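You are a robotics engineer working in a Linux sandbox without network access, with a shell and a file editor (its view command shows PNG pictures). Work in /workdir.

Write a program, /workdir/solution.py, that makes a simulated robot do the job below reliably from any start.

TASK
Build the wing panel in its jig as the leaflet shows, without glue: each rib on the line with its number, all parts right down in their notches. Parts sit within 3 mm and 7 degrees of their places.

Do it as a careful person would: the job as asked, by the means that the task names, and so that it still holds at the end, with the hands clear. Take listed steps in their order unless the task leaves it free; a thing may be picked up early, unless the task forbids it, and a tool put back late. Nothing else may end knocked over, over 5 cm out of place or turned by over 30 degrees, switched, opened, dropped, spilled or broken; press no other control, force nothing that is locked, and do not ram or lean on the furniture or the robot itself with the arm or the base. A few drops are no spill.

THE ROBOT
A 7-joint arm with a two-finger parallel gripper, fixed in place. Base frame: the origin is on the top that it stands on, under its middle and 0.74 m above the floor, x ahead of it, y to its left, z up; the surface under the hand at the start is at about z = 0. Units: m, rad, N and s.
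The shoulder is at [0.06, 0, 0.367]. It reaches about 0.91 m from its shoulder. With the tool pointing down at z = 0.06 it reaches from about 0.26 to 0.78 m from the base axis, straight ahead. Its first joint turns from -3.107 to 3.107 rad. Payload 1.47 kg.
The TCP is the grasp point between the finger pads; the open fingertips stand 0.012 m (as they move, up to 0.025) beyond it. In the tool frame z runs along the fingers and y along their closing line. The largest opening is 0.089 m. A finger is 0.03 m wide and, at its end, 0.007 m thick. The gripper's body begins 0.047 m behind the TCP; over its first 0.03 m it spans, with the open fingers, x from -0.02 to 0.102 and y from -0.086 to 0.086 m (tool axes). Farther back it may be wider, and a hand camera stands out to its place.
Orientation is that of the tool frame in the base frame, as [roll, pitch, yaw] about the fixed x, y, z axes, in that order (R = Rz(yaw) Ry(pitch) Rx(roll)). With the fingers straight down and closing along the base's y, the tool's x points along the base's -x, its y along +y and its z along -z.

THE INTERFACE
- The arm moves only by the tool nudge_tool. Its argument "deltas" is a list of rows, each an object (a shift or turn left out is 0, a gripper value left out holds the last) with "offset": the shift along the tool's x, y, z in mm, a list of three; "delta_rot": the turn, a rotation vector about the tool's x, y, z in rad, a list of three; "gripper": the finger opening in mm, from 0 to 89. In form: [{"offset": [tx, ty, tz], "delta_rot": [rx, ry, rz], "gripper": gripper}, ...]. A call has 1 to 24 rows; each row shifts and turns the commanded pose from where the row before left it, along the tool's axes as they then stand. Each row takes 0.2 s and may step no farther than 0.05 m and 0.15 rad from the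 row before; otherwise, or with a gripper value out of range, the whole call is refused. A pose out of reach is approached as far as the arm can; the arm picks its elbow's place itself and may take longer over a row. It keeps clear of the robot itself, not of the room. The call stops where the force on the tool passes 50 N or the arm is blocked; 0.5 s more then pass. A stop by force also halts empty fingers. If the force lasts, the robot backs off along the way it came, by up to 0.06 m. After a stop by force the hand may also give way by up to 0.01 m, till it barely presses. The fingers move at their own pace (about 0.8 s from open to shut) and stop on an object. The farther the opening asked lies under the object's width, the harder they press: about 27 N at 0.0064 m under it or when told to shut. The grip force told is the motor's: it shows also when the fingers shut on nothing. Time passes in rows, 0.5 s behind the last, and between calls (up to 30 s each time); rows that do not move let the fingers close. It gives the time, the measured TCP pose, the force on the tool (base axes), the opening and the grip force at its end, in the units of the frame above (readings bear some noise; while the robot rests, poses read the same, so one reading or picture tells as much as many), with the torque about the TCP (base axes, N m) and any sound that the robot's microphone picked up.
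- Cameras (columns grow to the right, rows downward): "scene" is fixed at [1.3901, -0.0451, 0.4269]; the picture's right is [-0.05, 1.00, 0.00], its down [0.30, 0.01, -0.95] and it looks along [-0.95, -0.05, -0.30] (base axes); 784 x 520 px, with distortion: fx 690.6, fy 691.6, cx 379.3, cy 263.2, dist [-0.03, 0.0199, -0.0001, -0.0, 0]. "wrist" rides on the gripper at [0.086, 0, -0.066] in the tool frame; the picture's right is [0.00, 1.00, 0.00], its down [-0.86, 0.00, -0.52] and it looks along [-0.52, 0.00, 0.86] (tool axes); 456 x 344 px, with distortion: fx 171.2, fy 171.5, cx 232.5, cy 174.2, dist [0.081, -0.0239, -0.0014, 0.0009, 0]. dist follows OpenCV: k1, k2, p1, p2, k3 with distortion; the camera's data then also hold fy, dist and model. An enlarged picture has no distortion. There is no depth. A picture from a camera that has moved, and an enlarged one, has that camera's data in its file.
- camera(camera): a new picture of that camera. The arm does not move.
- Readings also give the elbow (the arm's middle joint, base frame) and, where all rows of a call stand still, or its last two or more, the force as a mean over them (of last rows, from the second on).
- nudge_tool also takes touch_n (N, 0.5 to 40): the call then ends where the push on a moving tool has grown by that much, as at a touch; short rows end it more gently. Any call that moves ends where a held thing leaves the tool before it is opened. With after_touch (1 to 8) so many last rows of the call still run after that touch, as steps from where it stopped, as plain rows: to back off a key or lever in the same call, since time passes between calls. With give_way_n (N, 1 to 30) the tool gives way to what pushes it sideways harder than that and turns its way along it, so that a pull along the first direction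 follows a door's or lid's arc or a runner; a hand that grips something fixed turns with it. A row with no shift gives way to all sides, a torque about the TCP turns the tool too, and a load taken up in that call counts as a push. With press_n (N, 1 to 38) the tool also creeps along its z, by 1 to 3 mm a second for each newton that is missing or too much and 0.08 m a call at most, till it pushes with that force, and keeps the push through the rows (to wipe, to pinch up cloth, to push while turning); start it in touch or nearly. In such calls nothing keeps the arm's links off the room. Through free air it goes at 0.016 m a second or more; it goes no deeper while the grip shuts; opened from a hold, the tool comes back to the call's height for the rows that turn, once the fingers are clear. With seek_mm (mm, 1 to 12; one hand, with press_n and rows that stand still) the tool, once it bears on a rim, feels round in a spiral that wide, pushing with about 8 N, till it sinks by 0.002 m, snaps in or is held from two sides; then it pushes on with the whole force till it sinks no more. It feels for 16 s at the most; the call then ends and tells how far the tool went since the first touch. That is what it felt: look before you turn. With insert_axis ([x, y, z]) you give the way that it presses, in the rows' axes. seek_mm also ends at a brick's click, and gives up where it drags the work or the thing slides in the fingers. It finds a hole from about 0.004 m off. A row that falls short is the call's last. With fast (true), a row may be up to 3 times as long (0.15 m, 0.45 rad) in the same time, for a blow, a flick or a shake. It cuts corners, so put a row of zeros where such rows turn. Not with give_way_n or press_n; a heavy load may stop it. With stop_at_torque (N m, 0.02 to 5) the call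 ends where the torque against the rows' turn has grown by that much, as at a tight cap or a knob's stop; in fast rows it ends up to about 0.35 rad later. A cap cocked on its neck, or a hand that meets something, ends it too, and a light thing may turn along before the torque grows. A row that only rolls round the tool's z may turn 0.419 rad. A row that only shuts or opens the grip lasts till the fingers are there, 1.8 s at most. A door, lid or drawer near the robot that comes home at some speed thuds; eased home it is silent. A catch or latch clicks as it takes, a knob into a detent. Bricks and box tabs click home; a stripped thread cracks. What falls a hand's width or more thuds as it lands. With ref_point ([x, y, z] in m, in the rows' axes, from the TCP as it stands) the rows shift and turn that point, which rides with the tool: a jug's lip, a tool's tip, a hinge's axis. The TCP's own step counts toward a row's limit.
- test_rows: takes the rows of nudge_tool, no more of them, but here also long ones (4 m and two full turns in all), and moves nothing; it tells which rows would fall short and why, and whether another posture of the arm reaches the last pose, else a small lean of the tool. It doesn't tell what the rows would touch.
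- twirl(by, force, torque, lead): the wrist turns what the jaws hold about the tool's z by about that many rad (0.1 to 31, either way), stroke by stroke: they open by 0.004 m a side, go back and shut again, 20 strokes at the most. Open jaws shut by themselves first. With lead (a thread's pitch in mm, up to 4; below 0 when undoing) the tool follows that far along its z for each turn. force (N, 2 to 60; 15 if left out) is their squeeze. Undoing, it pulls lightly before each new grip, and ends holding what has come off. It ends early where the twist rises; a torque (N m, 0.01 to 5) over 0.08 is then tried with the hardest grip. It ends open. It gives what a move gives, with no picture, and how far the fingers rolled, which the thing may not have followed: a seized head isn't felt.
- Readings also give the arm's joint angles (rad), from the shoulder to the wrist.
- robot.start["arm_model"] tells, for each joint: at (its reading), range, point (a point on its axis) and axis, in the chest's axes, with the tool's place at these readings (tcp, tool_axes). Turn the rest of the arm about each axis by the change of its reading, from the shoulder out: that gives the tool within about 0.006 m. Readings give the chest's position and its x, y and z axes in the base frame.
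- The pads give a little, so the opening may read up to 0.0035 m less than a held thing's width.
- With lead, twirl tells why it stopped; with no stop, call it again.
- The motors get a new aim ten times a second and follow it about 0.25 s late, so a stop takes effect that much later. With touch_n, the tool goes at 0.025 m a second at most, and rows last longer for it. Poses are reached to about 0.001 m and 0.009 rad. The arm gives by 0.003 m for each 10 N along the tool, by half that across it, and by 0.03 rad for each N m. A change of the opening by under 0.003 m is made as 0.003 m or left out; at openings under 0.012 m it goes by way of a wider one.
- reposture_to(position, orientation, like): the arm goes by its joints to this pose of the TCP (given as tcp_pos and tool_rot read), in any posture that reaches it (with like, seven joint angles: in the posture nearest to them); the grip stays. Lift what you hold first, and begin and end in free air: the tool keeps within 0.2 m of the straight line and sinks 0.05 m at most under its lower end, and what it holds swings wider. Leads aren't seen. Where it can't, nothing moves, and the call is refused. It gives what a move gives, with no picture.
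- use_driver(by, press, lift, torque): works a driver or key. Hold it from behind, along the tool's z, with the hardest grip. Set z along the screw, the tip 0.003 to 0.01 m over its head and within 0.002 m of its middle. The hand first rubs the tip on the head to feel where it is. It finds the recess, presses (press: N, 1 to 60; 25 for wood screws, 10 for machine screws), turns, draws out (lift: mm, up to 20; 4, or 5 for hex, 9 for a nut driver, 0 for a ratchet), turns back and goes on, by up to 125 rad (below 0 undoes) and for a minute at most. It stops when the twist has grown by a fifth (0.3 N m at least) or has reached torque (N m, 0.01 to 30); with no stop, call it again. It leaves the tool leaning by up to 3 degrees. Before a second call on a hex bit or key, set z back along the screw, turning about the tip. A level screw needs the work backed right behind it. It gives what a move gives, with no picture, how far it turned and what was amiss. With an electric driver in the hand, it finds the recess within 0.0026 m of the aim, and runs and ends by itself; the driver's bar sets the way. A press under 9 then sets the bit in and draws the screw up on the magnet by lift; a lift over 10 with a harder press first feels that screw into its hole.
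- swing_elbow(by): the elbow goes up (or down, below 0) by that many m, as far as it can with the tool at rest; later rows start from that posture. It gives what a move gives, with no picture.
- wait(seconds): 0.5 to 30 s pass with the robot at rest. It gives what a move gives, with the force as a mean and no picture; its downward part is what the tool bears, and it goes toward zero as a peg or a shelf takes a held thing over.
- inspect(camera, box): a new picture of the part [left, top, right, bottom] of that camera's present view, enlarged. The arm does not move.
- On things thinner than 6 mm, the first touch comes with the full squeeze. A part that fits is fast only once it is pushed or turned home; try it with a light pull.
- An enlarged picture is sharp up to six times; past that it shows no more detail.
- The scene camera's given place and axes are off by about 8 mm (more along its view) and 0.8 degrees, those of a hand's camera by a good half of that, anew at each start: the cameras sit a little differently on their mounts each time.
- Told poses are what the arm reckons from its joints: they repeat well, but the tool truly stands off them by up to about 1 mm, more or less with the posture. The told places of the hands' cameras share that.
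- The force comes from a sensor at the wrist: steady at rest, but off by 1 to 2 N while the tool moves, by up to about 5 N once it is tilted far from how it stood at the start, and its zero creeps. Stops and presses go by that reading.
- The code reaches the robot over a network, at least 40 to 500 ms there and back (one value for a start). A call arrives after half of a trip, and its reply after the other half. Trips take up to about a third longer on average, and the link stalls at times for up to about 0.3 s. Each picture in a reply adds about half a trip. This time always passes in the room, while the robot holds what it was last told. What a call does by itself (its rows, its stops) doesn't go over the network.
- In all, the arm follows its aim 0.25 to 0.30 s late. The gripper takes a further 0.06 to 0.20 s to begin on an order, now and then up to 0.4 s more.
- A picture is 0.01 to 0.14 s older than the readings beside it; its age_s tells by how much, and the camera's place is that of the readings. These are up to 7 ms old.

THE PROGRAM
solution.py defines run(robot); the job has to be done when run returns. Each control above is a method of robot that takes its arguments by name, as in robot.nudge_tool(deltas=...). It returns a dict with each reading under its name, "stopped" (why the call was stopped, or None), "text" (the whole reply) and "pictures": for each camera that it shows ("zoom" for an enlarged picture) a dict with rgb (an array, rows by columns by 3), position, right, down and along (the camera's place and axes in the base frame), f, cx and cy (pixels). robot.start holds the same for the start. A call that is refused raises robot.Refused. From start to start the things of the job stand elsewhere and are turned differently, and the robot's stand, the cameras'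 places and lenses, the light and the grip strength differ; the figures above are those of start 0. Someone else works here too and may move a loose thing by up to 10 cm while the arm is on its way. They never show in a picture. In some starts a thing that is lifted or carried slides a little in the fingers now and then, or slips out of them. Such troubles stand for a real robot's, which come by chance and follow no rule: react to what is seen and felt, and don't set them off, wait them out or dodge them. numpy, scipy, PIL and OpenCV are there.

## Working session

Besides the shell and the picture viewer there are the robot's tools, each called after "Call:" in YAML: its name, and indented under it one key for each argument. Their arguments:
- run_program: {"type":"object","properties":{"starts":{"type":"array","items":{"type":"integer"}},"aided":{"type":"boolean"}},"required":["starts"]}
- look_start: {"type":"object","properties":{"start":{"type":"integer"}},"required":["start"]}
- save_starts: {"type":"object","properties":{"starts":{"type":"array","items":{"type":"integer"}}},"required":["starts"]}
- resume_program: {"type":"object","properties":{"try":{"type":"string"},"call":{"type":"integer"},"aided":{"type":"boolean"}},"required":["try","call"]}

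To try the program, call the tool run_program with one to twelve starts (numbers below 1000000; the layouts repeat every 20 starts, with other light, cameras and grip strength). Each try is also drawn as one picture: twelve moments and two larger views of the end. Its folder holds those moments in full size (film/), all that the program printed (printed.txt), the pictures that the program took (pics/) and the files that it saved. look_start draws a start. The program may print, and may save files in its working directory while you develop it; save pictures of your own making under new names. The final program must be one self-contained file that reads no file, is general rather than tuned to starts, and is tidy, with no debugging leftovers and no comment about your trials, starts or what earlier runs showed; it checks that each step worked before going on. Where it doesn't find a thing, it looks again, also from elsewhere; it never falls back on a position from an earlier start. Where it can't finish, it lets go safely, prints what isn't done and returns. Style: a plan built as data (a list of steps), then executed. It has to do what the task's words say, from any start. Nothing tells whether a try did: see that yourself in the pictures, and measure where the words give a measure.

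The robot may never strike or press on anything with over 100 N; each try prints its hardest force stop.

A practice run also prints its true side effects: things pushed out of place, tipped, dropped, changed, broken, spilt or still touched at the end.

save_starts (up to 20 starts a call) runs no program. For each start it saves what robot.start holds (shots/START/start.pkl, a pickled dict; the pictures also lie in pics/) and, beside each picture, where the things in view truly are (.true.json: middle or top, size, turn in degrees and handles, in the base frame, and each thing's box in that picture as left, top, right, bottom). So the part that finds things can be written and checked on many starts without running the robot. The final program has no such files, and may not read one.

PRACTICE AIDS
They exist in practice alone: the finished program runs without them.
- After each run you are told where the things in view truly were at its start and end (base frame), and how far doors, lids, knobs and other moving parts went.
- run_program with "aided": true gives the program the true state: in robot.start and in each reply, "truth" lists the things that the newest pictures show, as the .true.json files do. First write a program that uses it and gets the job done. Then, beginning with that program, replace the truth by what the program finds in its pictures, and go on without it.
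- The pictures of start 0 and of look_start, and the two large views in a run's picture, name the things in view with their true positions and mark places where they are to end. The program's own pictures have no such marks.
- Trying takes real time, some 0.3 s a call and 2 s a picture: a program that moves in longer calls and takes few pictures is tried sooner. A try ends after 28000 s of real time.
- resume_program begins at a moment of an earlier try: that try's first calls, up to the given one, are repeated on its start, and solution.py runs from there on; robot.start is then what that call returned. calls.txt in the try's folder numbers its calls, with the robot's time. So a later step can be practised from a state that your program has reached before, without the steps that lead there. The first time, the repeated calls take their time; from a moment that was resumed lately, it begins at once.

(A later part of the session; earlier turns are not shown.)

```bash
cd /workdir && cat src/c_arm.py src/d_cal.py src/e_find.py
```

```text
# ---------------------------------------------------------------- the arm

SHOULDER = np.array([0.06, 0, 0.367])
WRIST_OFFSET = (0.247, 0.076)       # of the wrist from the TCP: along the tool and across it
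STRETCH = (0.185, 0.642)            # the usable distances from the shoulder to the wrist
SHUT = 1.5 * MM                     # the fingers hold nothing at a smaller opening
GIVE = (0.15 * MM, 0.3 * MM)        # of the arm for each newton: across the tool and along it


class Trouble(Exception):
    """Something did not go as planned; the step may be tried again."""


def in_reach(pose):
    arm = pose[:3, 3] - SHOULDER
    along = arm @ pose[:3, 2]
    across = np.sqrt(max(arm @ arm - along ** 2, 0))
    return STRETCH[0] <= np.hypot(along - WRIST_OFFSET[0], across - WRIST_OFFSET[1]) <= STRETCH[1]


def bearing_of(position):
    return np.arctan2(position[1] - SHOULDER[1], position[0] - SHOULDER[0])


def leaned_into_reach(pose):
    """The pose, leaned toward or away from the robot as little as brings it into reach."""
    bearing = bearing_of(pose[:3, 3])
    axis = pose[:3, :3].T @ (np.sin(bearing), -np.cos(bearing), 0)
    for lean in sorted(np.arange(-60, 61) / 100, key=abs):
        if in_reach(pose @ frame(turn=axis * lean)):
            return pose @ frame(turn=axis * lean)
    return pose


def drawn_into_reach(pose):
    """The pose, shifted toward or away from the robot as little as brings it into easy reach."""
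    bearing = bearing_of(pose[:3, 3])
    for shift in sorted(np.arange(-80, 81) / 200, key=abs):
        shifted = frame((shift * np.cos(bearing), shift * np.sin(bearing), 0)) @ pose
        if in_reach(shifted) and np.linalg.norm((shifted[:3, 3] - SHOULDER)[:2]) > 0.26:
            return shifted
    return pose


def way_between(start, end):
    """Poses along a straight line; the hand turns the way round that its last joint allows."""
    ends = []
    for pose in (start, end):
        bearing = bearing_of(pose[:3, 3])
        heading = bearing + wrapped(heading_of(pose) - bearing)
        lean = step_between(inverse(pose), inverse(pointing_down(pose[:3, 3], heading)))[3:]
        ends.append(np.r_[pose[:3, 3], heading, lean])
    change = ends[1] - ends[0]
    count = int(max(np.linalg.norm(change[:3]) / 0.04, np.linalg.norm(change[3:]) / 0.13)) + 1
    stops = (ends[0] + change * i / count for i in range(1, count))
    return [leaned_into_reach(frame(stop[:3], stop[4:]) @ pointing_down((0, 0, 0), stop[3]))
            for stop in stops] + [end]


class Arm:
    """Moves the tool by poses, and takes pictures."""

    def __init__(self, robot):
        self.robot = robot
        self.note(robot.start)
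        self.aim = self.at          # the pose that the next row starts from
        pictures = robot.start['pictures']
        self.wrist, self.scene = (Camera(name, pictures[name]) for name in ('wrist', 'scene'))
        self.wrist_on_tool = inverse(self.at) @ told_pose(pictures['wrist'])

    def call(self, control, **arguments):
        try:
            return getattr(self.robot, control)(**arguments)
        except self.robot.Refused as refusal:
            self.aim = self.at
            raise Trouble(str(refusal)) from refusal

    def note(self, reply):
        self.at = frame(reply['tcp_pos'], Rotation.from_euler('xyz', reply['tool_rot']).as_rotvec())
        self.opening = reply['opening']
        self.force = np.array(reply['wrist_force'])
        self.joints = reply['joint angles']
        self.stopped = reply['stopped']

    def follow(self, poses, opening=None, stride=0.045, opening_row=0, **options):
        """Goes through the poses. Tells whether it got through without being stopped."""
        rows = []
        for pose in poses:
            step = step_between(self.aim, pose)
            count = int(max(np.linalg.norm(step[:3]) / stride, np.linalg.norm(step[3:]) / 0.145)) + 1
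            for i in range(count):
                turned = Rotation.from_rotvec(step[3:] * i / count).inv().apply(step[:3])
                rows.append({'offset': (turned / count / MM).tolist(),
                             'delta_rot': (step[3:] / count).tolist()})
            self.aim = pose
        if opening is not None:
            rows[opening_row]['gripper'] = opening / MM
        for first in range(0, len(rows), 24):
            self.note(self.call('nudge_tool', deltas=rows[first:first + 24], **options))
            if self.stopped:
                self.aim = self.at
                return False
        return True

    def go(self, *poses, opening=None):
        """Moves through free air, and makes sure that it has arrived."""
        for _ in range(3):
            stops = [self.aim, *poses]
            way = [pose for pair in zip(stops, stops[1:]) for pose in way_between(*pair)]
            if not self.follow(way, opening):
                raise Trouble(self.stopped)
            miss = step_between(self.at, self.aim)
            if np.linalg.norm(miss[:3]) < 2.5 * MM and np.linalg.norm(miss[3:]) < 0.02:
                return
            self.aim, poses = self.at, poses[-1:]
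        raise Trouble('the arm did not get where it was sent')

    def lifted_to(self, height):
        """The present pose, or that above it at the height if that is higher."""
        return leaned_into_reach(raised(self.aim, max(height - self.aim[2, 3], 0)))

    def travel(self, pose, height, opening=None):
        """Goes up to at least that height, across, and down to the pose."""
        height = max(height, pose[2, 3])
        self.go(self.lifted_to(height), leaned_into_reach(raised(pose, height - pose[2, 3])), pose,
                opening=opening)

    def grip(self, opening):
        self.follow([self.aim], opening)

    def press_down(self, pose, firm):
        """Goes straight down until it bears lightly at the pose, or with the firm force before
        that, and yields to what guides it sideways. Tells by how much it has stayed too high."""
        idle, self.aim = self.force, self.at
        self.follow([raised(pose, self.at[2, 3] - pose[2, 3] - 3 * MM), raised(pose, MM)],
                    stride=0.003, touch_n=min(firm, 8))
        for _ in range(15):
            push, gap = self.force - idle, self.at[2, 3] - pose[2, 3]
            log('  ease', np.round((self.at - pose)[:3, 3] / MM, 1), np.round(push, 1))
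            if push[2] > (3 if gap < MM else firm) or gap < -2.5 * MM or self.opening < SHUT:
                break
            self.follow([frame((*(push[:2] * GIVE[0]), -2 * MM)) @ self.aim], stride=0.0021)
        self.follow([raised(self.aim, max(push[2] - 1, 0) * GIVE[1])])
        return gap

    def raise_elbow(self, position, heading):
        """Goes to a pose in free air, in the plain posture with the elbow straight up."""
        bearing = bearing_of(position)
        like = [bearing, 0.3, 0, 2, 0, 1, wrapped(bearing - heading)]
        self.note(self.call('reposture_to', position=list(position), like=like,
                            orientation=[np.pi, 0, heading]))
        self.aim = self.at

    def shoot(self, camera, points=None):
        """A picture of the given points, enlarged as far as they allow."""
        part = [0, 0, *camera.lens['rgb'].shape[1::-1]]
        if points is not None:
            told = self.at @ self.wrist_on_tool if camera is self.wrist else told_pose(camera.lens)
            part = camera.box_round(told, points)
        picture = self.call('inspect', camera=camera.name, box=part)['pictures']['zoom']
        return Shot(camera, picture, self.at, self.opening)


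# ---------------------------------------------------------------- calibration

JIG_MARKS = (BLOCKS, LINES)


def balance_white(shot, jig):
    """Sets the camera's gains so that the plan's paper is grey."""
    grid = box(np.linspace(-150, 150, 30), np.linspace(-30, 90, 12), (0,))
    pixels = shot.project(carry(jig, np.array(grid) * MM))[0]
    paper = np.median(sample(shot.raw, pixels[None, shot.within(pixels)])[0], axis=0)
    shot.camera.gains = paper.mean() / paper


def calibrate(shots, jig, jig_spread):
    """Finds the mount of the shots' camera from the marks on the jig; gives the jig's pose
    and how well its blocks agree with the shots."""
    camera, prior, edges = shots[0].camera, jig, []
    for shot in shots:
        seen = best_shift(shot, BLOCKS, jig, 0.035)
        seen = fit([shot], [BLOCKS], seen, [0.01] * 3 + [0.015] * 3, (7, 5, 3))[0]
        edges += fit([shot], JIG_MARKS, seen, [0.005] * 3 + [0.01] * 3, (3, 2, 1))[1]
        jig = adjust(jig, prior, jig_spread, edges, camera, rounds=10)
    for reach in (2, 1, 1):
        edges = [Edges(shot, shape, jig, reach * MM) for shot in shots for shape in JIG_MARKS]
        jig = adjust(jig, prior, jig_spread, edges, camera)
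    return jig, agreement(edges[::2])


# ---------------------------------------------------------------- finding parts

LOOSE = np.array([0.01, 0.01, 0.01, 0.05, 0.05, 0.1])     # spread of a pose that is barely known
SHOVED = np.array([0.01, 0.01, 0.0003, 0.02, 0.002, 0.1])  # and of a part that has been knocked
STRIP_LEVEL = 0.018


def unexplained(shot, known):
    """The shot's likeness to wood, less a half; zero where known things are in the picture."""
    covered = np.any([shot.mask(*thing) for thing in (shot.gripper, *known)], axis=0)
    return np.where(covered, 0, likeness(shot.rgb, 'wood') - 0.5)


def strips(shot, known):
    """The two ends of each straight strip of wood that the known things do not explain."""
    wood = ndimage.binary_opening(unexplained(shot, known) > 0, np.ones((2, 2)))
    level = shot.grid(STRIP_LEVEL, MM)
    wood = sample(wood.astype(np.float32), shot.project(level)[0]) > 0.5
    patches, count = ndimage.label(cv2.dilate(wood.astype(np.uint8), np.ones((11, 11))))
    headings = np.radians(np.arange(0, 180, 0.5))
    sideways = np.array([-np.sin(headings), np.cos(headings), 0 * headings])
    found = []
    for patch in range(1, count + 1):
        points = level[wood & (patches == patch)]
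        for _ in range(12):
            if not 200 < len(points) < 40000:
                break
            points_mean = points.mean(0)
            bins = ((points[::3] - points_mean) @ sideways / MM + 1000).astype(int)
            votes = ndimage.gaussian_filter1d(
                np.array([np.bincount(column, minlength=2000) for column in bins.T], float), 4)
            turn, offset = np.unravel_index(votes.argmax(), votes.shape)
            aside = np.abs((points - points_mean) @ sideways[:, turn] - (offset - 999.5) * MM)
            band, points = points[aside < 13 * MM], points[aside > 15 * MM]
            axis = np.cross(sideways[:, turn], (0, 0, 1))
            band = band[np.argsort(band @ axis)]
            run = max(np.split(band, np.flatnonzero(np.diff(band @ axis) > 22 * MM) + 1), key=len)
            ends = run.mean(0) + np.outer((run[[0, -1]] - run.mean(0)) @ axis, axis)
            if np.linalg.norm(ends[1] - ends[0]) > 0.07:
                found.append(ends)
    return found


def traced_on(shot, ends):
    """The strip drawn out at both ends as far as the shot shows wood, known or not."""
    wood = likeness(shot.rgb, 'wood')
    steps = np.arange(0, 0.26, MM)[:, None]
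    farthest = []
    for end, outward in zip(ends, unit(ends - ends[::-1])):
        line = end + steps * outward
        bare = sample(wood, shot.project(line)[0][None])[0] < 0.5
        farthest.append(line[ndimage.binary_opening(bare, np.ones(8)).argmax()])
    return np.array(farthest)


def readings_of(shot, ends):
    """The strip's ends as found, and also as traced on if known things may hide its true ends."""
    whole = traced_on(shot, ends)
    readings = [ends, whole] if np.linalg.norm(whole - ends) > 0.012 else [ends]
    return [reading for reading in readings if wholly_seen(shot, reading)]


def wholly_seen(shot, ends):
    """Whether the shot shows a little more than the strip at both of its ends."""
    beyond = ends + 6 * MM * unit(ends - ends[::-1])
    pixels = shot.project(beyond)[0]
    return (shot.within(pixels).all()
            and not sample(shot.mask(*shot.gripper).astype(np.float32), pixels[None]).any())


def still_there(shot, part):
    """Whether the shot shows wood where the part was last seen."""
    mask = shot.mask(part.shape, part.pose) & ~shot.mask(*shot.gripper)
    return likeness(shot.rgb, 'wood')[mask].sum() > 0.5 * max(mask.sum(), 100)


def guesses(shot, ends, parts):
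    """For each way in which one of the parts could lie along the strip: the part, and poses
    at several heights that all look like the strip in the shot."""
    span = ends[1] - ends[0]
    pixel = shot.project(ends.mean(0)[None])[0]
    for part in parts:
        if abs(part.length - np.linalg.norm(span)) > 0.12 * part.length:
            continue
        aslant = [45, 135, 225, 315] if part.is_rib else [115, 140, 165, 195]
        rolls = np.radians([0, 90, 180, 270] + aslant)
        for turn, roll in [(0, 0)] if part.is_spar else itertools.product((0, np.pi), rolls):
            turned = (frame(turn=(0, 0, np.arctan2(span[1], span[0]) + turn))
                      @ frame(turn=(roll, 0, 0)) @ frame(-part.middle))
            half_height = carry(turned, part.shape.corners)[:, 2].max()
            yield part, [frame(shot.on_level(pixel, floor + half_height)[0]) @ turned
                         for floor in np.arange(0, 0.043, 0.006)]


class Evidence:
    """The wood in some shots that the known things do not explain."""

    def __init__(self, shots, known):
        self.shots, self.known = shots, known
        self.wood = [(shot, unexplained(shot, known)) for shot in shots]

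    def covered(self, part, pose):
        return sum(wood[shot.mask(part.shape, pose)].sum() for shot, wood in self.wood)

    def likeliest(self, part, poses):
        return max(poses, key=functools.partial(self.covered, part))

    def slid(self, part, pose):
        """The pose, shifted along the part to where it covers the most."""
        return self.likeliest(part, [pose @ frame((shift * MM, 0, 0)) for shift in range(-18, 19, 3)])

    def best_fit(self, starts, reaches):
        """Fits each of the starts (part, pose); gives the best part, its pose and its edges."""
        fits = [(part, *fit(self.shots, [part.shape], pose, LOOSE, reaches, self.known))
                for part, pose in starts]
        covers = np.array([self.covered(part, pose) for part, pose, _ in fits])
        merits = covers / max(covers.max(), 1) + [agreement(edges, inner=1) + 0.02 * pose[2, 2]
                                                  for _, pose, edges in fits]
        log('      ', *(f'| {fits[i][0].name} {covers[i]:.0f} {agreement(fits[i][2]):.2f} {agreement(fits[i][2], 1):.2f} {np.round(fits[i][1][2, :3], 2)} {np.degrees(heading_of(fits[i][1])):.0f}' for i in np.argsort(-merits)[:3]))
        return fits[merits.argmax()]

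    def best_match(self, options):
        """The best of the options (part, poses): the part, its pose and how well it agrees."""
        starts = [(part, self.slid(part, self.likeliest(part, poses))) for part, poses in options]
        part, pose, edges = self.best_fit(starts, (6, 4, 2.5, 1.5, 1))
        return part, pose, min(agreement(edges), agreement(edges, inner=1))


def one_of_each(parts):
    return list({id(part.shape): part for part in reversed(parts)}.values())


def rolled(part, pose, roll):
    return pose @ frame(part.middle, (roll, 0, 0)) @ frame(-part.middle)


def upright_if_square(part, pose):
    """A spar is the same on each of its four sides: takes the lowest as its underside."""
    sides = range(4 if part.is_spar else 1)
    return max((rolled(part, pose, side * np.pi / 2) for side in sides), key=lambda pose: pose[2, 2])
```

```bash
cd /workdir && cat src/f_bench.py src/dev_log.py src/dev_drop.py mkdrop.sh sm.py v.py t32.py
```

```text
# ---------------------------------------------------------------- keeping track of things

LOOKING_HEIGHT = 0.16       # of the TCP
TIPPING_PLACE = np.array([0.45, 0.10, 0.28])    # where the hand has room to turn past level
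LEAFLET_LINE = 0.14         # beyond this y of the jig's frame the hand keeps high


def ends_of(part, pose):
    return carry(pose, [(x, *part.middle[1:]) for x in (part.low[0], part.high[0])])


def room_round(part, pose, margin=0.015):
    return carry(pose, box(*zip(part.low - margin, part.high + margin)))


def apart(part, pose, other):
    """How far the part's corners are, at the most, from where they are in another pose."""
    corners = part.shape.corners
    return np.linalg.norm(carry(pose, corners) - carry(other, corners), axis=1).max()


def bare_bench(shot, jig, part):
    """A grid of points on the bench's level, and how far the bare bench reaches round each.

    Bare bench has the colour that surrounds the jig, and is all of a piece with it.
    """
    level = shot.grid(0, 2 * MM)
    pixels = shot.project(level)[0]
    seen = shot.within(pixels, 2)
    rgb = cv2.GaussianBlur(shot.rgb, (0, 0), 1.2)
    hue = sample(rgb / (rgb.sum(-1, keepdims=True) + 1), pixels)
    x, y = np.moveaxis(carry(inverse(jig), level)[..., :2], -1, 0)
    outside = np.maximum(np.abs(x) - RIM.corners[:, 0].max(), RIM.corners[:, 1].min() - y)
    surround = seen & (outside > 4 * MM) & (outside < 24 * MM) & (y < 0.1)
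    if surround.sum() < 200:
        return level, np.zeros(seen.shape)
    bare = np.linalg.norm(hue - np.median(hue[surround], axis=0), axis=2) < 0.02
    itself = ndimage.binary_dilation(shot.mask(part.shape, part.pose), iterations=4)
    bare |= sample(itself.astype(np.float32), pixels) > 0.5
    pieces = ndimage.label(ndimage.median_filter(bare, 3) & seen)[0]
    bare = (pieces > 0) & np.isin(pieces, pieces[surround])
    return level, ndimage.distance_transform_edt(np.pad(bare, 1))[1:-1, 1:-1] * 2 * MM


def bare_spots(shot, jig, part):
    """Poses in easy reach where the bench has room for the part and for the fingers."""
    level, room = bare_bench(shot, jig, part)
    line = np.outer(np.linspace(-0.5, 0.5, 15) * part.length, (1, 0, 0))
    out = np.linalg.norm((level - SHOULDER)[..., :2], axis=2)
    usable = (room > 0.04) & (out > 0.27) & (out < 0.68) & (level[..., 0] > 0.24)
    spots = []
    for middle in level[::5, ::5][usable[::5, ::5]]:
        for turn in (0.5, 0.35, 0.65, 0.2, 0.8):
            spot = frame(middle, (0, 0, bearing_of(middle) + turn * np.pi))
            cells = (carry(spot, line) - level[0, 0])[:, 1::-1].T / (2 * MM)
            if ndimage.map_coordinates(room, cells, order=0).min() > 0.03:
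                spots.append(spot)
    return spots


class Bench:
    """Finds the jig and the parts, and remembers where they are."""

    def __init__(self, arm, parts):
        self.arm, self.parts = arm, parts
        self.jig = None
        self.scene_usable = False

    def known(self, but=None):
        """The shapes and poses of the wooden things whose places are known."""
        return [(RIM, self.jig)] + [(part.shape, part.pose) for part in self.parts
                                    if part.pose is not None and part is not but]

    def seat_of(self, part):
        return self.jig @ part.seat

    def find_jig(self):
        arm = self.arm
        arm.go(arm.lifted_to(0.40))
        arm.raise_elbow((0.45, -0.08, 0.40), 0)
        for x, y in ((0.45, -0.15), (0.45, 0.15), (0.35, -0.35), (0.55, -0.3), (0.35, 0.35)):
            arm.go(drawn_into_reach(pointing_down((x, y, 0.38), 0)), opening=0)
            shot = arm.shoot(arm.wrist, box((x - 0.3, x + 0.23), (y - 0.3, y + 0.3), (0,)))
            self.jig = spot_jig(shot)
            if self.jig is not None:
                balance_white(shot, self.jig)
                return
        raise Trouble('the jig is nowhere to be seen')

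    def measure_jig(self):
        """Views the jig from several sides, for its pose and for the cameras' mounts."""
        arm, shots = self.arm, []
        board = carry(self.jig, np.array(box((-210, 210), (-85, 155), (0,))) * MM)
        for turn, far, lean in ((0, 0.32, 0), (-1, 0.32, 0), (-1, 0.13, 0), (-0.5, 0.13, 0),
                                     (-0.5, 0.22, 0.4), (-0.5, 0.22, -0.4), (-0.5, 0.30, 0)):
            toward = pointing_down(carry(self.jig, (0, 0.02, 0)), heading_of(self.jig) + turn * np.pi)
            arm.go(drawn_into_reach(toward @ frame(turn=(lean, 0, 0)) @ frame((0, 0, -far))))
            shots.append(arm.shoot(arm.wrist, board))
        jig, agreed = calibrate(shots, self.jig, [0.03, 0.03, MM, 0.001, 0.001, 0.05])
        if agreed < 0.6:
            raise Trouble('the views of the jig do not agree')
        self.jig = jig
        shot = arm.shoot(arm.scene, board)
        balance_white(shot, jig)
        self.scene_usable = calibrate([shot], jig, [1e-6] * 6)[1] > 0.6
        log('jig', np.round(step_between(np.eye(4), self.jig), 4), round(agreed, 2), self.scene_usable)

    def from_afar(self, points):
        """The scene camera's picture of the points, if it can be relied on."""
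        return [self.arm.shoot(self.arm.scene, points)] if self.scene_usable else []

    def straighten_arm(self):
        """Goes back to the plain posture if the elbow has wandered or the wrist has flipped."""
        arm = self.arm
        if abs(arm.joints[2]) > 0.45 or abs(arm.joints[4]) > 1.3:
            place = (*carry(self.jig, (0, -0.2, 0))[:2], 0.2)
            with contextlib.suppress(Trouble):
                arm.travel(frame(place - arm.aim[:3, 3]) @ arm.aim, 0.2)
            arm.raise_elbow(place, heading_of(self.jig) - np.pi / 2)

    def look_down(self, points, height=LOOKING_HEIGHT, aside=(0, 0, 0)):
        """Brings the hand camera over the points, with the hand turned away from the leaflet."""
        self.straighten_arm()
        arm, forward = self.arm, -self.jig[:3, 1]
        depth = np.ptp(points @ forward)
        height = max(height, depth / 0.95 - 0.04)
        eye = (points.min(0) + points.max(0)) / 2 + aside
        eye = eye + forward * max(depth / 2 - 0.2 * (height + 0.04), 0)
        tcp = eye - forward * arm.wrist_on_tool[0, 3]
        pose = pointing_down((*tcp[:2], height), np.arctan2(forward[1], forward[0]))
        arm.travel(drawn_into_reach(pose), LOOKING_HEIGHT)

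    def close_ups(self, ends, half_width=0.03):
        """Pictures of a strip from one side and from straight above; a long one in two halves."""
        along = unit((ends[1] - ends[0]) * (1, 1, 0))
        across = np.cross(along, (0, 0, 1))
        if abs(across @ self.jig[:3, 1]) > 0.7:
            across *= -np.sign(across @ self.jig[:3, 1])
        else:
            across *= np.sign(across @ (self.jig[:3, 3] - ends[0]))
        pieces = np.linspace(*ends, 3 if np.linalg.norm(ends[1] - ends[0]) > 0.2 else 2)
        around = [np.array([end + 0.018 * a * along + half_width * b * across
                            for end in piece for a in (-1, 1) for b in (-1, 1)])
                  for piece in zip(pieces, pieces[1:])]
        shots = []
        for aside in (0.1, 0):
            self.look_down(np.vstack(around), aside=aside * across)
            shots += [self.arm.shoot(self.arm.wrist, points) for points in around]
        return shots

    def is_vacant(self, part, pose):
        """Whether no other part is known to lie there."""
        points = np.linspace(*ends_of(part, pose), 9)
        return all(shape.holds(carry(inverse(place), points), MM).mean() < 0.5
                   for shape, place in self.known(but=part))

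    def follow_neighbours(self, ends, shots):
        """Corrects the poses of loose parts beside a strip, which may have knocked them."""
        line = np.linspace(*ends, 9)
        for part in self.parts:
            if part.done or part.pose is None:
                continue
            if part.shape.holds(carry(inverse(part.pose), line), 0.02).any():
                (_, before), (pose, after) = (
                    fit(shots, [part.shape], part.pose, SHOVED, reaches, self.known(but=part))
                    for reaches in ((), (8, 5, 3, 1.5, 1)))
                log('  neighbour', part.name, round(agreement(before, inner=1), 2), round(agreement(after, inner=1), 2), np.round(step_between(part.pose, pose) / MM, 1))
                if agreement(after, inner=1) > agreement(before, inner=1) + 0.1:
                    part.pose = pose

    def search_round(self, x, y, height):
        """Finds the parts that lie near a place in the jig's frame and are not known there."""
        area = carry(self.jig, box((x - 0.24, x + 0.24), (y - 0.17, y + 0.17), (0,)))
        self.look_down(area, height)
        overview, shots = self.arm.shoot(self.arm.wrist, area), []
        for strip in strips(overview, self.known()):
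            middle = carry(inverse(self.jig), strip.mean(0))
            if abs(middle[0] - x) > 0.18 or middle[1] > LEAFLET_LINE:
                continue
            loose = [part for part in self.parts if part.pose is None
                     or not (part.done or part.is_spar or still_there(overview, part))]
            options = []
            for reading in readings_of(overview, strip):
                if more := list(guesses(overview, reading, one_of_each(loose))):
                    options, ends = options + more, reading
            if options:
                if not shots or not all(wholly_seen(shot, ends) for shot in shots):
                    shots = self.close_ups(ends)
                self.follow_neighbours(ends, shots)
                part, pose, agreed = Evidence(shots, self.known()).best_match(options)
                log('  identify', np.round(ends.mean(0), 3), part.name, round(agreed, 2))
                if agreed > 0.65 and self.is_vacant(part, pose):
                    part.pose = upright_if_square(part, pose)

    def search(self, part):
        """Looks over the bench until the part is found, and notes the others on the way."""
        if part.left_at is not None:
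            self.search_round(*carry(inverse(self.jig), part.left_at)[:2], 0.26)
            if part.pose is None:           # in its seat, it may not stand out from the others
                self.look_for(part, self.seat_of(part))
        for shift, height in ((0, 0.30), (-0.12, 0.28), (0.1, 0.24)):
            if part.pose is not None:
                return
            for x, y in ((0, -0.09), (-0.28, -0.01), (0.28, -0.03)):
                if any(other.pose is None for other in self.parts):
                    self.search_round(x, y + shift, height)
        if part.pose is None:
            for other in self.parts:        # one of them may have been mistaken for it
                other.pose = other.pose if other.done else None
            raise Trouble(f'the {part.name} is nowhere to be seen')

    def clear_spot(self, part):
        """A pose on the bare bench, in easy reach, with room for the part and the fingers."""
        spots = []
        for x, y in ((0.28, -0.14), (0, -0.2), (-0.25, -0.15)):
            area = carry(self.jig, box((x - 0.24, x + 0.24), (y - 0.17, y + 0.17), (0,)))
            self.look_down(area, 0.30)
            spots += bare_spots(self.arm.shoot(self.arm.wrist, area), self.jig, part)
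            if spots:
                return min(spots, key=lambda spot: np.linalg.norm(spot[:2, 3] - TIPPING_PLACE[:2]))
        raise Trouble('there is no bare spot on the bench')

    def refit(self, part, pose, shots):
        """Takes the part to be near the pose, if the shots show it there."""
        evidence, starts = Evidence(shots, self.known(but=part)), [pose]
        if not part.is_rib:
            starts.append(evidence.slid(part, pose))
        if part.is_spar:            # it may have come to stand on one corner over a notch, or off it
            starts.append(raised(rolled(part, pose, np.pi / 4), 5 * MM * np.sign(pose[2, 2] - 0.9)))
        _, seen, edges = evidence.best_fit([(part, start) for start in starts], (5, 3, 1.5, 1, 1))
        agreed = agreement([found for found in edges if found.shot.camera is self.arm.wrist])
        log('  refit', part.name, np.round([agreement([e]) for e in edges], 2), np.round(step_between(pose, seen) / MM, 1))
        part.pose = upright_if_square(part, seen) if agreed > 0.7 and self.is_vacant(part, seen) else None

    def look_for(self, part, pose):
        shots = self.close_ups(ends_of(part, pose))
        if apart(part, pose, self.seat_of(part)) < 0.02:
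            shots += self.from_afar(room_round(part, pose))
        self.refit(part, pose, shots)

    def locate(self, part):
        """Takes a fresh look at the part, wherever it has got to."""
        if part.pose is not None:
            self.look_for(part, part.pose)
        if part.pose is None:
            self.search(part)


# ---- development only
import pickle, time
_SHOTS=[];_TRUTH={};_ELB=[];_TEXT=[];_ROBOT=[None];_N=[0]
def log(*a):
    _TEXT.append('[%d] '%_N[0]+' '.join(str(x) for x in a))
_shoot=Arm.shoot
def shoot(self,camera,points=None):
    s=_shoot(self,camera,points)
    _SHOTS.append((_N[0],camera.name,dict(position=s.told[:3,3],right=s.told[:3,0],down=s.told[:3,1],along=s.told[:3,2],f=s.f,cx=s.centre[0],cy=s.centre[1]),self.at,self.opening))
    return s
Arm.shoot=shoot
class _Robot:
    def __init__(s,r): s.r=r;s.start=r.start;s.Refused=r.Refused
    def __getattr__(s,n):
        def call(**k):
            _N[0]+=1
            rep=getattr(s.r,n)(**k)
            if rep.get('truth'): _TRUTH[_N[0]]=rep['truth']
            extra=[l for l in str(rep.get('text','')).split('\n') if 'sound' in l.lower() or 'hear' in l.lower()]
            if 'elbow' in rep: _ELB.append((_N[0],*rep['tcp_pos'],*rep['elbow'],*rep['joint angles'],*rep['wrist_force'],rep['opening'],rep['time_s']))
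            if rep.get('stopped') or extra: log('    ~',n,rep.get('stopped'),extra)
            return rep
        return call
_run=run
_B=[]
_init=Builder.__init__
def _new(self,robot): _init(self,robot);_B.append(self)
Builder.__init__=_new
_FIRST={}
_install=Builder.install
def _inst(self,part):
    try: return _install(self,part)
    finally:
        for p in self.parts:
            if p.pose is not None and not p.done: _FIRST.setdefault(p.name,p.pose)
Builder.install=_inst
def run(robot):
    np.set_printoptions(suppress=True,linewidth=200)
    try: _run(_Robot(robot))
    except Exception as e:
        import traceback;log(traceback.format_exc());print('EXC',repr(e))
    finally:
        b=_B[0]
        open('log.txt','w').write('\n'.join(_TEXT)+'\n')
        pickle.dump(dict(first={p.name:_FIRST.get(p.name) for p in b.parts},truth=_TRUTH,shots=_SHOTS,elb=_ELB,jig=b.bench.jig,cams={c.name:(c.mount,c.gains,{k:v for k,v in c.lens.items()}) for c in (b.arm.wrist,b.arm.scene)},parts={p.name:p.pose for p in b.parts}),open('log.pkl','wb'))


# ---- development only: drops parts on purpose
_DROP=dict(left=None,done=set(),rng=None)
_follow=Arm.follow
def follow(self,poses,opening=None,stride=0.045,**o):
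    if _DROP['left'] is None or not _B[0].holds(): return _follow(self,poses,opening,stride,**o)
    at=self.aim
    for i,p in enumerate(poses):
        d=np.linalg.norm((p-at)[:3,3])
        if d>_DROP['left']:
            mid=stepped(at,step_between(at,p)*_DROP['left']/d);_DROP['left']=None
            _follow(self,list(poses[:i])+[mid],opening,stride,**o)
            _follow(self,[p],self.opening+.009,stride);self.grip(0)
            log('DROPPED at',np.round(mid[:3,3],3));self.stopped='dropped on purpose';return False
        _DROP['left']-=d;at=p
    return _follow(self,poses,opening,stride,**o)
Arm.follow=follow
_seat=Builder.seat
def seat(self,part,grasp):
    if _DROP['rng'] is None: _DROP['rng']=np.random.default_rng(int(abs(self.bench.jig[0,3])*1e7))
    if part.name not in _DROP['done'] and WHICH(part) and _DROP['rng'].random()<SHARE:
        far=np.linalg.norm((self.bench.seat_of(part)-part.pose)[:3,3])
        _DROP['left']=_DROP['rng'].uniform(0.015,far+0.05) if _DROP['rng'].random()<.6 else _DROP['rng'].uniform(.015,.12)
    _DROP['done'].add(part.name)
    try: _seat(self,part,grasp)
    finally: _DROP['left']=None
Builder.seat=seat
cd /workdir; sh mk.sh; echo "WHICH=lambda p: $1; SHARE=$2" >> solution.py; cat src/dev_drop.py >> solution.py; python3 -c "import solution"
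"""sm.py RUNPREFIX: short story of each try"""
import glob,sys,re
for d in sorted(glob.glob(f'runs/{sys.argv[1]}_start*'),key=lambda d:int(d.split('start')[1])):
    out=[]
    for l in open(d+'/log.txt'):
        n,_,t=l.strip().partition(' ');t=t.strip()
        if t.startswith('DROPPED'): out.append('\n   '+n+' '+cur+' DROP z'+t.split()[-1].strip(']'));show=1
        elif t in ('leading edge','lower spar','trailing edge','top spar') or re.fullmatch(r'rib \d',t): cur=t;show=globals().get('show',0)
        elif t.startswith('TROUBLE') and 'purpose' not in t: out.append(('' if show else '\n   '+cur+' ')+n+'!'+t[8:68]);show=1
        elif t.startswith('misfit') and float(t.split()[1])<3 and show: out.append('OK');show=0
        elif t.startswith('roll') and show: out.append('r'+re.sub(r'\s+',' ',t[5:]).replace('.',''))
        elif t.startswith(('push','room','drag','any grasp','JAM','tipped')): out.append(t.split()[0])
        elif t.startswith('over') and (float(t.split()[-1])>2.5 or float(t.split()[-3])<.6): out.append('\n   '+n+t)
    print(d,' '.join(out),'\n   =>',open(d+'/printed.txt').read().strip().split('\n')[-1][:90])
"""v.py run call... : sheet of the shots taken at these calls"""
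from off import *
L,S=load_run('runs/'+sys.argv[1])
ks=[k for k in S if int(sys.argv[2])<=k<=int(sys.argv[3])]
ims=[]
for k in ks:
    im=S[k].raw.astype(np.uint8).copy();sc=float(sys.argv[5]) if len(sys.argv)>5 else 1
    im=cv2.resize(im,None,fx=sc*456/im.shape[1],fy=sc*456/im.shape[1],interpolation=cv2.INTER_AREA);cv2.putText(im,str(k),(3,15),0,.5,(255,0,255),1);ims.append(im)
sheet(ims,'tmp/a.png',int(sys.argv[4]) if len(sys.argv)>4 else 3);print(ks)
"""t32.py run k0 k1 lostpart ndone: replays the identification after a drop"""
from off import *
np.set_printoptions(suppress=True,linewidth=200,precision=3)
L,S=load_run('runs/'+sys.argv[1]);J=L['jig'];P=kit();ks=[k for k in S if int(sys.argv[2])<=k<=int(sys.argv[3])];j=int(sys.argv[4])
for i,p in enumerate(P): p.pose=J@p.seat if i<j else None if i==j else L['first'][p.name]
B=Bench(None,P);B.jig=J
import types
B.arm=types.SimpleNamespace(wrist=0,shoot=lambda *a:S[ks[0]]);B.look_down=lambda *a:0;B.close_ups=lambda e:[S[k] for k in ks[1:]]
t=time.time();B.search_round(float(sys.argv[5]),0,0);print(time.time()-t,P[j].pose is not None and (carry(inverse(J)@P[j].pose,P[j].middle),np.degrees(roll_of(P[j]))))
```

```bash
cd /workdir && python3 sm.py 037 | cut -c1-400; grep -n "" runs/037_start2/log.txt | sed -n '/\[5[5-9][0-9]\]/,$p' | cut -c1-220 | head -70
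```

```text
runs/037_start2 
   [164] rib 1 DROP z0.066 r0 [-291 -12 6] OK 
   [202] rib 2 DROP z r0 [209 7 1] any r0 [ 247 -200 1] OK 
   [267] rib 3 DROP z0.072 r0 [-324 -23 7] OK 
   [330] rib 5 DROP z r-90 [318 -13 4] room r0 [293 -20 7] 
   [351] rib 8 DROP z r-90 [326 10 3] any r-90 [ 238 -149 -10] tipped r0 [ 241 -203 1] OK 
   [457] rib 6 DROP z r0 [-195 -18 1] OK 
   [494] rib 7 DROP z r-90 [237 11 2] any r-90 [ 227 -193 -10] tipped r0 [ 228 -188 0] OK 
   rib 8 [636]!the rib 8 is nowhere to be seen [681]!the rib 8 is nowhere to be seen [725]!the rib 8 is nowhere to be seen [770]!the rib 8 is nowhere to be seen [814]!the rib 8 is nowhere to be seen 
   => Not done: seat the rib 8; look the ribs over; seat the top spar; look the panel over.
runs/037_start11 r0 [ -8 -212 7] OK 
   [165] rib 1 DROP z r90 [-108 37 15] tipped r0 [ 214 -172 0] OK 
   [242] rib 2 DROP z r0 [196 16 1] OK 
   [283] rib 3 DROP z r90 [-244 26 4] any [309]!the fingers did not close on the rib 3 r90 [-243 16 3] any [328]!the fingers did not close on the rib 3 r91 [-242 20 3] any r91 [ 213 -187 -10] tipped r0 [ 227 -173 1] OK 
   [421] rib 4 DROP z r-53 [-195 7 -2] any [445]!the fingers did not close on the rib 4 r-90 [-200 7 -10] [456]!the fingers cannot get at the rib 4 r-90 [-201 7 -9] [461]!the fingers cannot get at the rib 4 r-90 [-201 7 -10] [466]!the fingers cannot get at the rib 4 
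   => Not done: seat the rib 4; seat the rib 5; seat the rib 6; seat the rib 7; seat the rib 8; 
runs/037_start13 r0 [-47 23 7] OK 
   [170] rib 1 DROP z r90 [-200 26 -9] room r0 [-226 -1 6] 
   [197] rib 4 DROP z0.09 [255]!the rib 1 is nowhere to be seen [319]!the rib 1 is nowhere to be seen [383]!the rib 1 is nowhere to be seen 
   => Not done: seat the rib 1; seat the rib 2; seat the rib 3; seat the rib 4; seat the rib 5; 
runs/037_start14 r0 [ 0 -216 7] OK 
   [174] rib 1 DROP z r0 [-230 8 14] OK 
   [218] rib 2 DROP z r0 [ 254 -124 13] OK 
   [259] rib 3 DROP z r90 [-276 -21 4] any [283]!the fingers did not close on the rib 3 r89 [-283 -23 3] any [301]!the fingers met something on their way to the rib 3 r89 [-283 -23 4] any [321]!the fingers met something on their way to the rib 3 r89 [-283 -23 4] any r90 [-247 -174 -10] tipped r-1 [-212 -205 1] OK 
   [427] rib 4 DROP z r90 [-185 -3 2] any r90 [-210 -218 -10] tipped r0 [-207 -206 1] OK 
   [537] rib 5 DROP z0.063 r0 [ 333 -128 6] OK 
   [579] rib 6 DROP z r0 [-80 5 20] OK 
   [618] rib 7 DROP z r91 [100 12 9] any r90 [-214 -141 -10] tipped r0 [-216 -162 0] OK 
   [728] rib 8 DROP z r-89 [199 -68 -10] any r-90 [-192 -150 -10] tipped r0 [-220 -203 0] OK 
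   [848] top spar DROP z0.087 r1 [ 0 -68 -8] drag r1 [ -1 -78 -8] drag r1 [ -2 -85 -8] [890]!the fingers met something on their way to the top spar r1 [ -2 -85 -8] [902]!the fingers met something on their way to the top spar r1 [ -2 -85 -8] any r2 [ 1 -179 4] OK 
   => The wing panel is built.
308:[552]   ease [-0.1 -0.2  1.2] [ 0.  -0.1 -0.1]
309:[553]   ease [-0.3  0.   0. ] [-0.7 -0.3  2.6]
310:[554]   ease [-0.3  0.  -0.1] [-2.3 -1.1  9.1]
311:[569]   neighbour rib 8 0.45 0.47 [ 0.1  0.  -0.1 -3.2 -0.2 -5.8]
312:[569]        | rib 7 176 0.62 0.30 [-0.09  0.72 -0.69] -153 | rib 7 57 0.48 0.31 [ 0.02 -0.   -1.  ] 29 | rib 7 55 0.35 0.21 [ 0.07 -0.71 -0.7 ] 26
313:[569]   identify [ 0.27  -0.043  0.018] rib 7 0.3
314:[575]        | rib 7 7765 0.98 0.97 [ 0. -0.  1.] 165 | rib 7 6609 0.60 0.51 [-0.02 -0.01  1.  ] -15 | rib 7 6204 0.59 0.59 [ 0.03 -0.   -1.  ] 165
315:[575]   identify [0.38  0.119 0.018] rib 7 0.97
316:[575]   misfit 306.7
317:[575]   roll 0 [ 228. -188.    0.]
318:[575]   grasp [-0.025  3.142 -0.15   0.   ]
319:[577]   hover 1.0 [ 0.2  0.1  0.4 -0.   0.1 -0.8]
320:[579]   shut 0.004 [-0.   1.3  0.4 -4.5  0.9 -4.6] [ 0.4 -0.6  1. ]
321:[583]   in hand 0.84 0 0 [-0.1  0.   0.8  0.   0.7  0. ]
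322:[585]   ease [0.1 0.8 0.3] [-0.1  0.   0.1]
323:[586]   ease [ 0.2  0.1 -0.8] [-0.7  0.4  3.9]
324:[595]        | rib 7 14363 0.98 0.91 [0. 0. 1.] 45
325:[595]   refit rib 7 [0.97 1.   0.96] [ 0.   0.8  0.1  1.2 -1.1  3.3]
326:[595]   misfit 0.9
327:[595] rib 8
328:[599]        | rib 8 10279 0.52 0.51 [ 0.11 -0.99 -0.08] 26
329:[599]   refit rib 8 [0.44 0.6 ] [  1.4  -4.4  -2.1 -43.1 -25.   42.1]
330:[605]        | rib 8 8492 0.60 0.62 [ 0.03 -1.   -0.04] 28 | rib 8 8192 0.41 0.36 [ 0.04 -0.71  0.7 ] 28 | rib 8 6585 0.35 0.34 [0.03 0.76 0.65] 35
331:[605]   identify [ 0.265 -0.037  0.018] rib 8 0.6
332:[610]        | rib 8 -4936 0.08 0.13 [0.03 0.02 1.  ] 50
333:[610]   refit rib 8 [0.06 0.12 0.05] [  8.   10.   -3.8  18.  -27.1  77. ]
334:[620]        | rib 8 8624 0.58 0.61 [ 0.03 -1.   -0.04] 28 | rib 8 8345 0.40 0.35 [ 0.04 -0.71  0.71] 28 | rib 8 6686 0.36 0.34 [0.03 0.76 0.65] 35
335:[620]   identify [ 0.263 -0.036  0.018] rib 8 0.58
336:[636]        | rib 8 8372 0.56 0.59 [ 0.03 -1.   -0.04] 27 | rib 8 8171 0.49 0.39 [ 0.   -0.72  0.7 ] 28 | rib 8 6536 0.35 0.34 [0.03 0.76 0.65] 35
337:[636]   identify [ 0.264 -0.038  0.018] rib 8 0.56
338:[636] TROUBLE the rib 8 is nowhere to be seen
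339:[637] rib 8
340:[643]        | rib 8 8500 0.61 0.62 [ 0.03 -1.   -0.04] 27 | rib 8 8193 0.41 0.36 [ 0.04 -0.71  0.7 ] 29 | rib 8 6608 0.36 0.35 [0.03 0.76 0.65] 35
341:[643]   identify [ 0.265 -0.037  0.018] rib 8 0.61
342:[648]        | rib 8 -3029 0.10 0.13 [-0.02  0.    1.  ] 45
343:[648]   refit rib 8 [0.07 0.01 0.21] [ 9.8 -0.7  4.5  2.2 24.5  0.3]
344:[656]        | top spar 16586 0.99 0.99 [0.   0.01 1.  ] 136
345:[656]   identify [ 0.51  -0.035  0.018] top spar 0.99
346:[664]        | rib 8 8714 0.57 0.60 [ 0.03 -1.   -0.04] 27 | rib 8 8523 0.50 0.39 [ 0.01 -0.71  0.7 ] 28 | rib 8 6788 0.35 0.33 [0.03 0.76 0.65] 35
347:[664]   identify [ 0.263 -0.035  0.018] rib 8 0.57
348:[681]        | rib 8 8447 0.57 0.59 [ 0.03 -1.   -0.04] 28 | rib 8 8161 0.39 0.35 [ 0.04 -0.71  0.7 ] 28 | rib 8 6583 0.36 0.36 [0.03 0.76 0.65] 35
349:[681]   identify [ 0.264 -0.038  0.018] rib 8 0.57
350:[681] TROUBLE the rib 8 is nowhere to be seen
351:[682] rib 8
352:[688]        | rib 8 8463 0.56 0.59 [ 0.03 -1.   -0.05] 27 | rib 8 8149 0.40 0.35 [ 0.03 -0.72  0.7 ] 28 | rib 8 6558 0.35 0.33 [0.03 0.76 0.65] 35
353:[688]   identify [ 0.265 -0.037  0.018] rib 8 0.56
354:[693]        | rib 8 -3757 0.09 0.12 [0.01 0.07 1.  ] 49
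355:[693]   refit rib 8 [0.04 0.12 0.1 ] [ 8.7 10.6 -2.1 67.  -6.4 60.5]
356:[701]        | top spar 16525 0.99 0.99 [0.   0.01 1.  ] 136
357:[701]   identify [ 0.51  -0.035  0.018] top spar 0.99
358:[709]        | rib 8 8641 0.64 0.65 [ 0.03 -1.   -0.04] 28 | rib 8 8340 0.43 0.36 [ 0.04 -0.71  0.7 ] 29 | rib 8 6782 0.36 0.33 [0.03 0.76 0.65] 35
359:[709]   identify [ 0.264 -0.035  0.018] rib 8 0.64
360:[725]        | rib 8 8543 0.58 0.60 [ 0.03 -1.   -0.04] 27 | rib 8 8254 0.39 0.34 [ 0.04 -0.72  0.7 ] 28 | rib 8 6632 0.35 0.34 [0.03 0.76 0.65] 35
361:[725]   identify [ 0.264 -0.038  0.018] rib 8 0.58
362:[725] TROUBLE the rib 8 is nowhere to be seen
363:[726] rib 8
364:[732]        | rib 8 8526 0.63 0.65 [ 0.03 -1.   -0.04] 27 | rib 8 8211 0.46 0.38 [ 0.02 -0.71  0.71] 29 | rib 8 6566 0.36 0.33 [0.03 0.76 0.65] 35
365:[732]   identify [ 0.265 -0.037  0.018] rib 8 0.63
366:[737]        | rib 8 -2854 0.06 0.13 [ 0.01 -0.01  1.  ] 46
367:[737]   refit rib 8 [0.03 0.03 0.11] [ 6.9  4.6  3.4 -6.3 -5.5 19.2]
368:[745]        | top spar 16572 0.99 0.99 [-0.    0.01  1.  ] 136
369:[745]   identify [ 0.51  -0.035  0.018] top spar 0.99
370:[753]        | rib 8 8893 0.51 0.54 [ 0.03 -1.   -0.05] 28 | rib 8 8563 0.36 0.33 [ 0.05 -0.71  0.7 ] 29 | rib 8 6960 0.36 0.35 [0.03 0.76 0.65] 35
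371:[753]   identify [ 0.263 -0.035  0.018] rib 8 0.51
372:[770]        | rib 8 8256 0.56 0.59 [ 0.03 -1.   -0.04] 28 | rib 8 7955 0.42 0.35 [ 0.04 -0.71  0.7 ] 28 | rib 8 6383 0.35 0.34 [0.03 0.76 0.65] 35
373:[770]   identify [ 0.264 -0.038  0.018] rib 8 0.56
374:[770] TROUBLE the rib 8 is nowhere to be seen
375:[771] rib 8
376:[777]        | rib 8 8446 0.60 0.62 [ 0.03 -1.   -0.04] 28 | rib 8 8123 0.41 0.36 [ 0.04 -0.72  0.7 ] 29 | rib 8 6547 0.35 0.34 [0.02 0.76 0.65] 35
377:[777]   identify [ 0.265 -0.037  0.018] rib 8 0.6
```

```bash
cd /workdir && python3 v.py 037_start2 596 605 3 1.2; sed -n '/\[33[0-9]\]/,/\[44[0-9]\]/p' runs/037_start2/log.txt | cut -c1-200 | head -60
```

```text
[597, 599, 601, 603, 605]
[330] DROPPED at [0.192 0.068 0.09 ]
[330] TROUBLE dropped on purpose
[331] rib 5
[339]   neighbour rib 8 0.47 0.85 [ 0.2 -0.9  0.  -1.3 -0.   1.9]
[339]        | rib 5 12950 0.92 0.93 [ 0. -1. -0.] 45 | rib 6 12728 0.84 0.87 [-0.01 -1.    0.  ] 45 | rib 5 11762 0.45 0.40 [-0.02 -0.72  0.69] 46
[339]   identify [0.196 0.055 0.018] rib 5 0.92
[339]   misfit 313.8
[339]   roll -90 [318. -13.   4.]
[339]   grasp [-0.005  0.    -0.3    0.28 ]
[339]   room rib 8
[339] rib 8
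[343]        | rib 8 7139 0.86 0.93 [0. 0. 1.] 39
[343]   refit rib 8 [0.8  0.91] [ 0.2 -0.1  0.4  2.5 -1.3  0.6]
[343]   misfit 156.9
[343]   roll 0 [293. -20.   7.]
[343]   grasp [-0.005  0.    -0.3    0.28 ]
[345]   hover 0.98 [ 0.3  0.3 -0.2  0.  -0.1 -1.5]
[347]   shut 0.0044 [ 1.8 -0.5 -0.5 -0.9  5.4  1.2] [ 0.4 -0.5  0.5]
[351] DROPPED at [ 0.27  -0.013  0.09 ]
[351] TROUBLE dropped on purpose
[352] rib 5
[356]        | rib 5 6655 0.16 0.20 [-0.05 -1.    0.01] 38
[356]   refit rib 5 [0.18 0.14] [ -6.4  -0.    1.7  13.4 116.   50.9]
[362]   neighbour rib 7 0.12 0.68 [-18.   -1.9  -0.    0.9   0.  -93.3]
[362]        | rib 8 8118 0.71 0.69 [ 0.04 -1.   -0.03] 24 | rib 6 7872 0.55 0.54 [ 0.11 -0.99 -0.04] 24 | rib 5 7598 0.51 0.51 [ 0.13 -0.99 -0.03] 25
[362]   identify [ 0.252 -0.039  0.018] rib 8 0.69
[366]        | rib 5 12502 0.86 0.90 [-0. -1. -0.] 36 | rib 6 12273 0.80 0.85 [-0.01 -1.    0.  ] 37 | rib 6 11061 0.42 0.42 [-0.04 -0.72  0.7 ] 38
[366]   identify [0.173 0.043 0.018] rib 5 0.86
[366]   misfit 318.7
[366]   roll -90 [326.  10.   3.]
[366]   any grasp 0.0 [-0.002  0.    -0.45   0.   ]
[370]   hover 0.97 [ 0.5  0.1  1.  -0.   0.3 -0.4]
[373]   ease [-0.3  0.   1.4] [0.1 0.  0.2]
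[374]   ease [-0.5  0.2 -0.6] [0.  0.  0.1]
[375]   ease [-0.3 -0.1 -2.9] [ 0.  -0.1  0.1]
[378]   shut 0.0248 [ 0.1 -0.2  0.7  0.7 -5.  -1.8] [-0.2 -0.4  0.5]
[382]     ~ nudge_tool stopped in row 14: the force on the tool changed by as much as was asked; the commanded pose now lies on the row's line, as far along as the tool got []
[382]   ease [ 0.3 -0.3  1.6] [0.2 0.2 0.5]
[383]   ease [ 0.1 -0.5  1.5] [-1.3 -0.8  6.8]
[390]        | rib 5 11085 0.97 0.97 [-0. -1.  0.] 80
[390]   refit rib 5 [0.94 0.99] [-0.3  0.1  0.5  5.7  9.1  1. ]
[390]   misfit 304.2
[390]   roll -90 [ 238. -149.  -10.]
[394]   hover 0.89 [ 0.1  0.3 -0.3 -0.   0.4  1.7]
[396]   ease [-0.7  0.2  1.2] [ 0.2 -0.1  0.1]
[397]   ease [-0.8  0.3 -0.8] [-0.6 -0.4  1.6]
[398]   ease [-0.7  0.3 -1. ] [-0.9 -0.8  6.3]
[401]   shut 0.0248 [ 0.1 -0.6 -1.3 -7.6  5.  -2.1] [-0.2 -0.5  0.3]
[406]   tipped 101.0 0.004
[409]   ease [ 0.5 -0.2  1.7] [ 0.5 -0.2  0.1]
[410]   ease [0.7 0.2 0. ] [0.6 0.1 1.7]
[411]   ease [ 0.8  0.1 -0.1] [-0.6 -0.5  6.9]
[425]        | rib 5 6897 0.99 0.99 [0. 0. 1.] 141 | rib 6 6680 0.92 0.93 [-0. -0.  1.] 141 | rib 5 6057 0.69 0.56 [-0.01 -0.01  1.  ] -39
[425]   identify [0.382 0.139 0.018] rib 5 0.99
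[425]   misfit 340.6
[425]   roll 0 [ 241. -203.    1.]
[425]   grasp [-0.025  3.142  0.     0.   ]
[427]   hover 1.0 [ 0.3  0.4  0.6 -0.   0.1 -0.9]
[429]   shut 0.004 [ 0.7 -0.4  0.1  1.6  0.3  3.8] [-0.2 -0.7  0.4]
[433]   in hand 0.94 0 0 [-0.  -0.  -0.  -0.  -2.9 -0. ]
```

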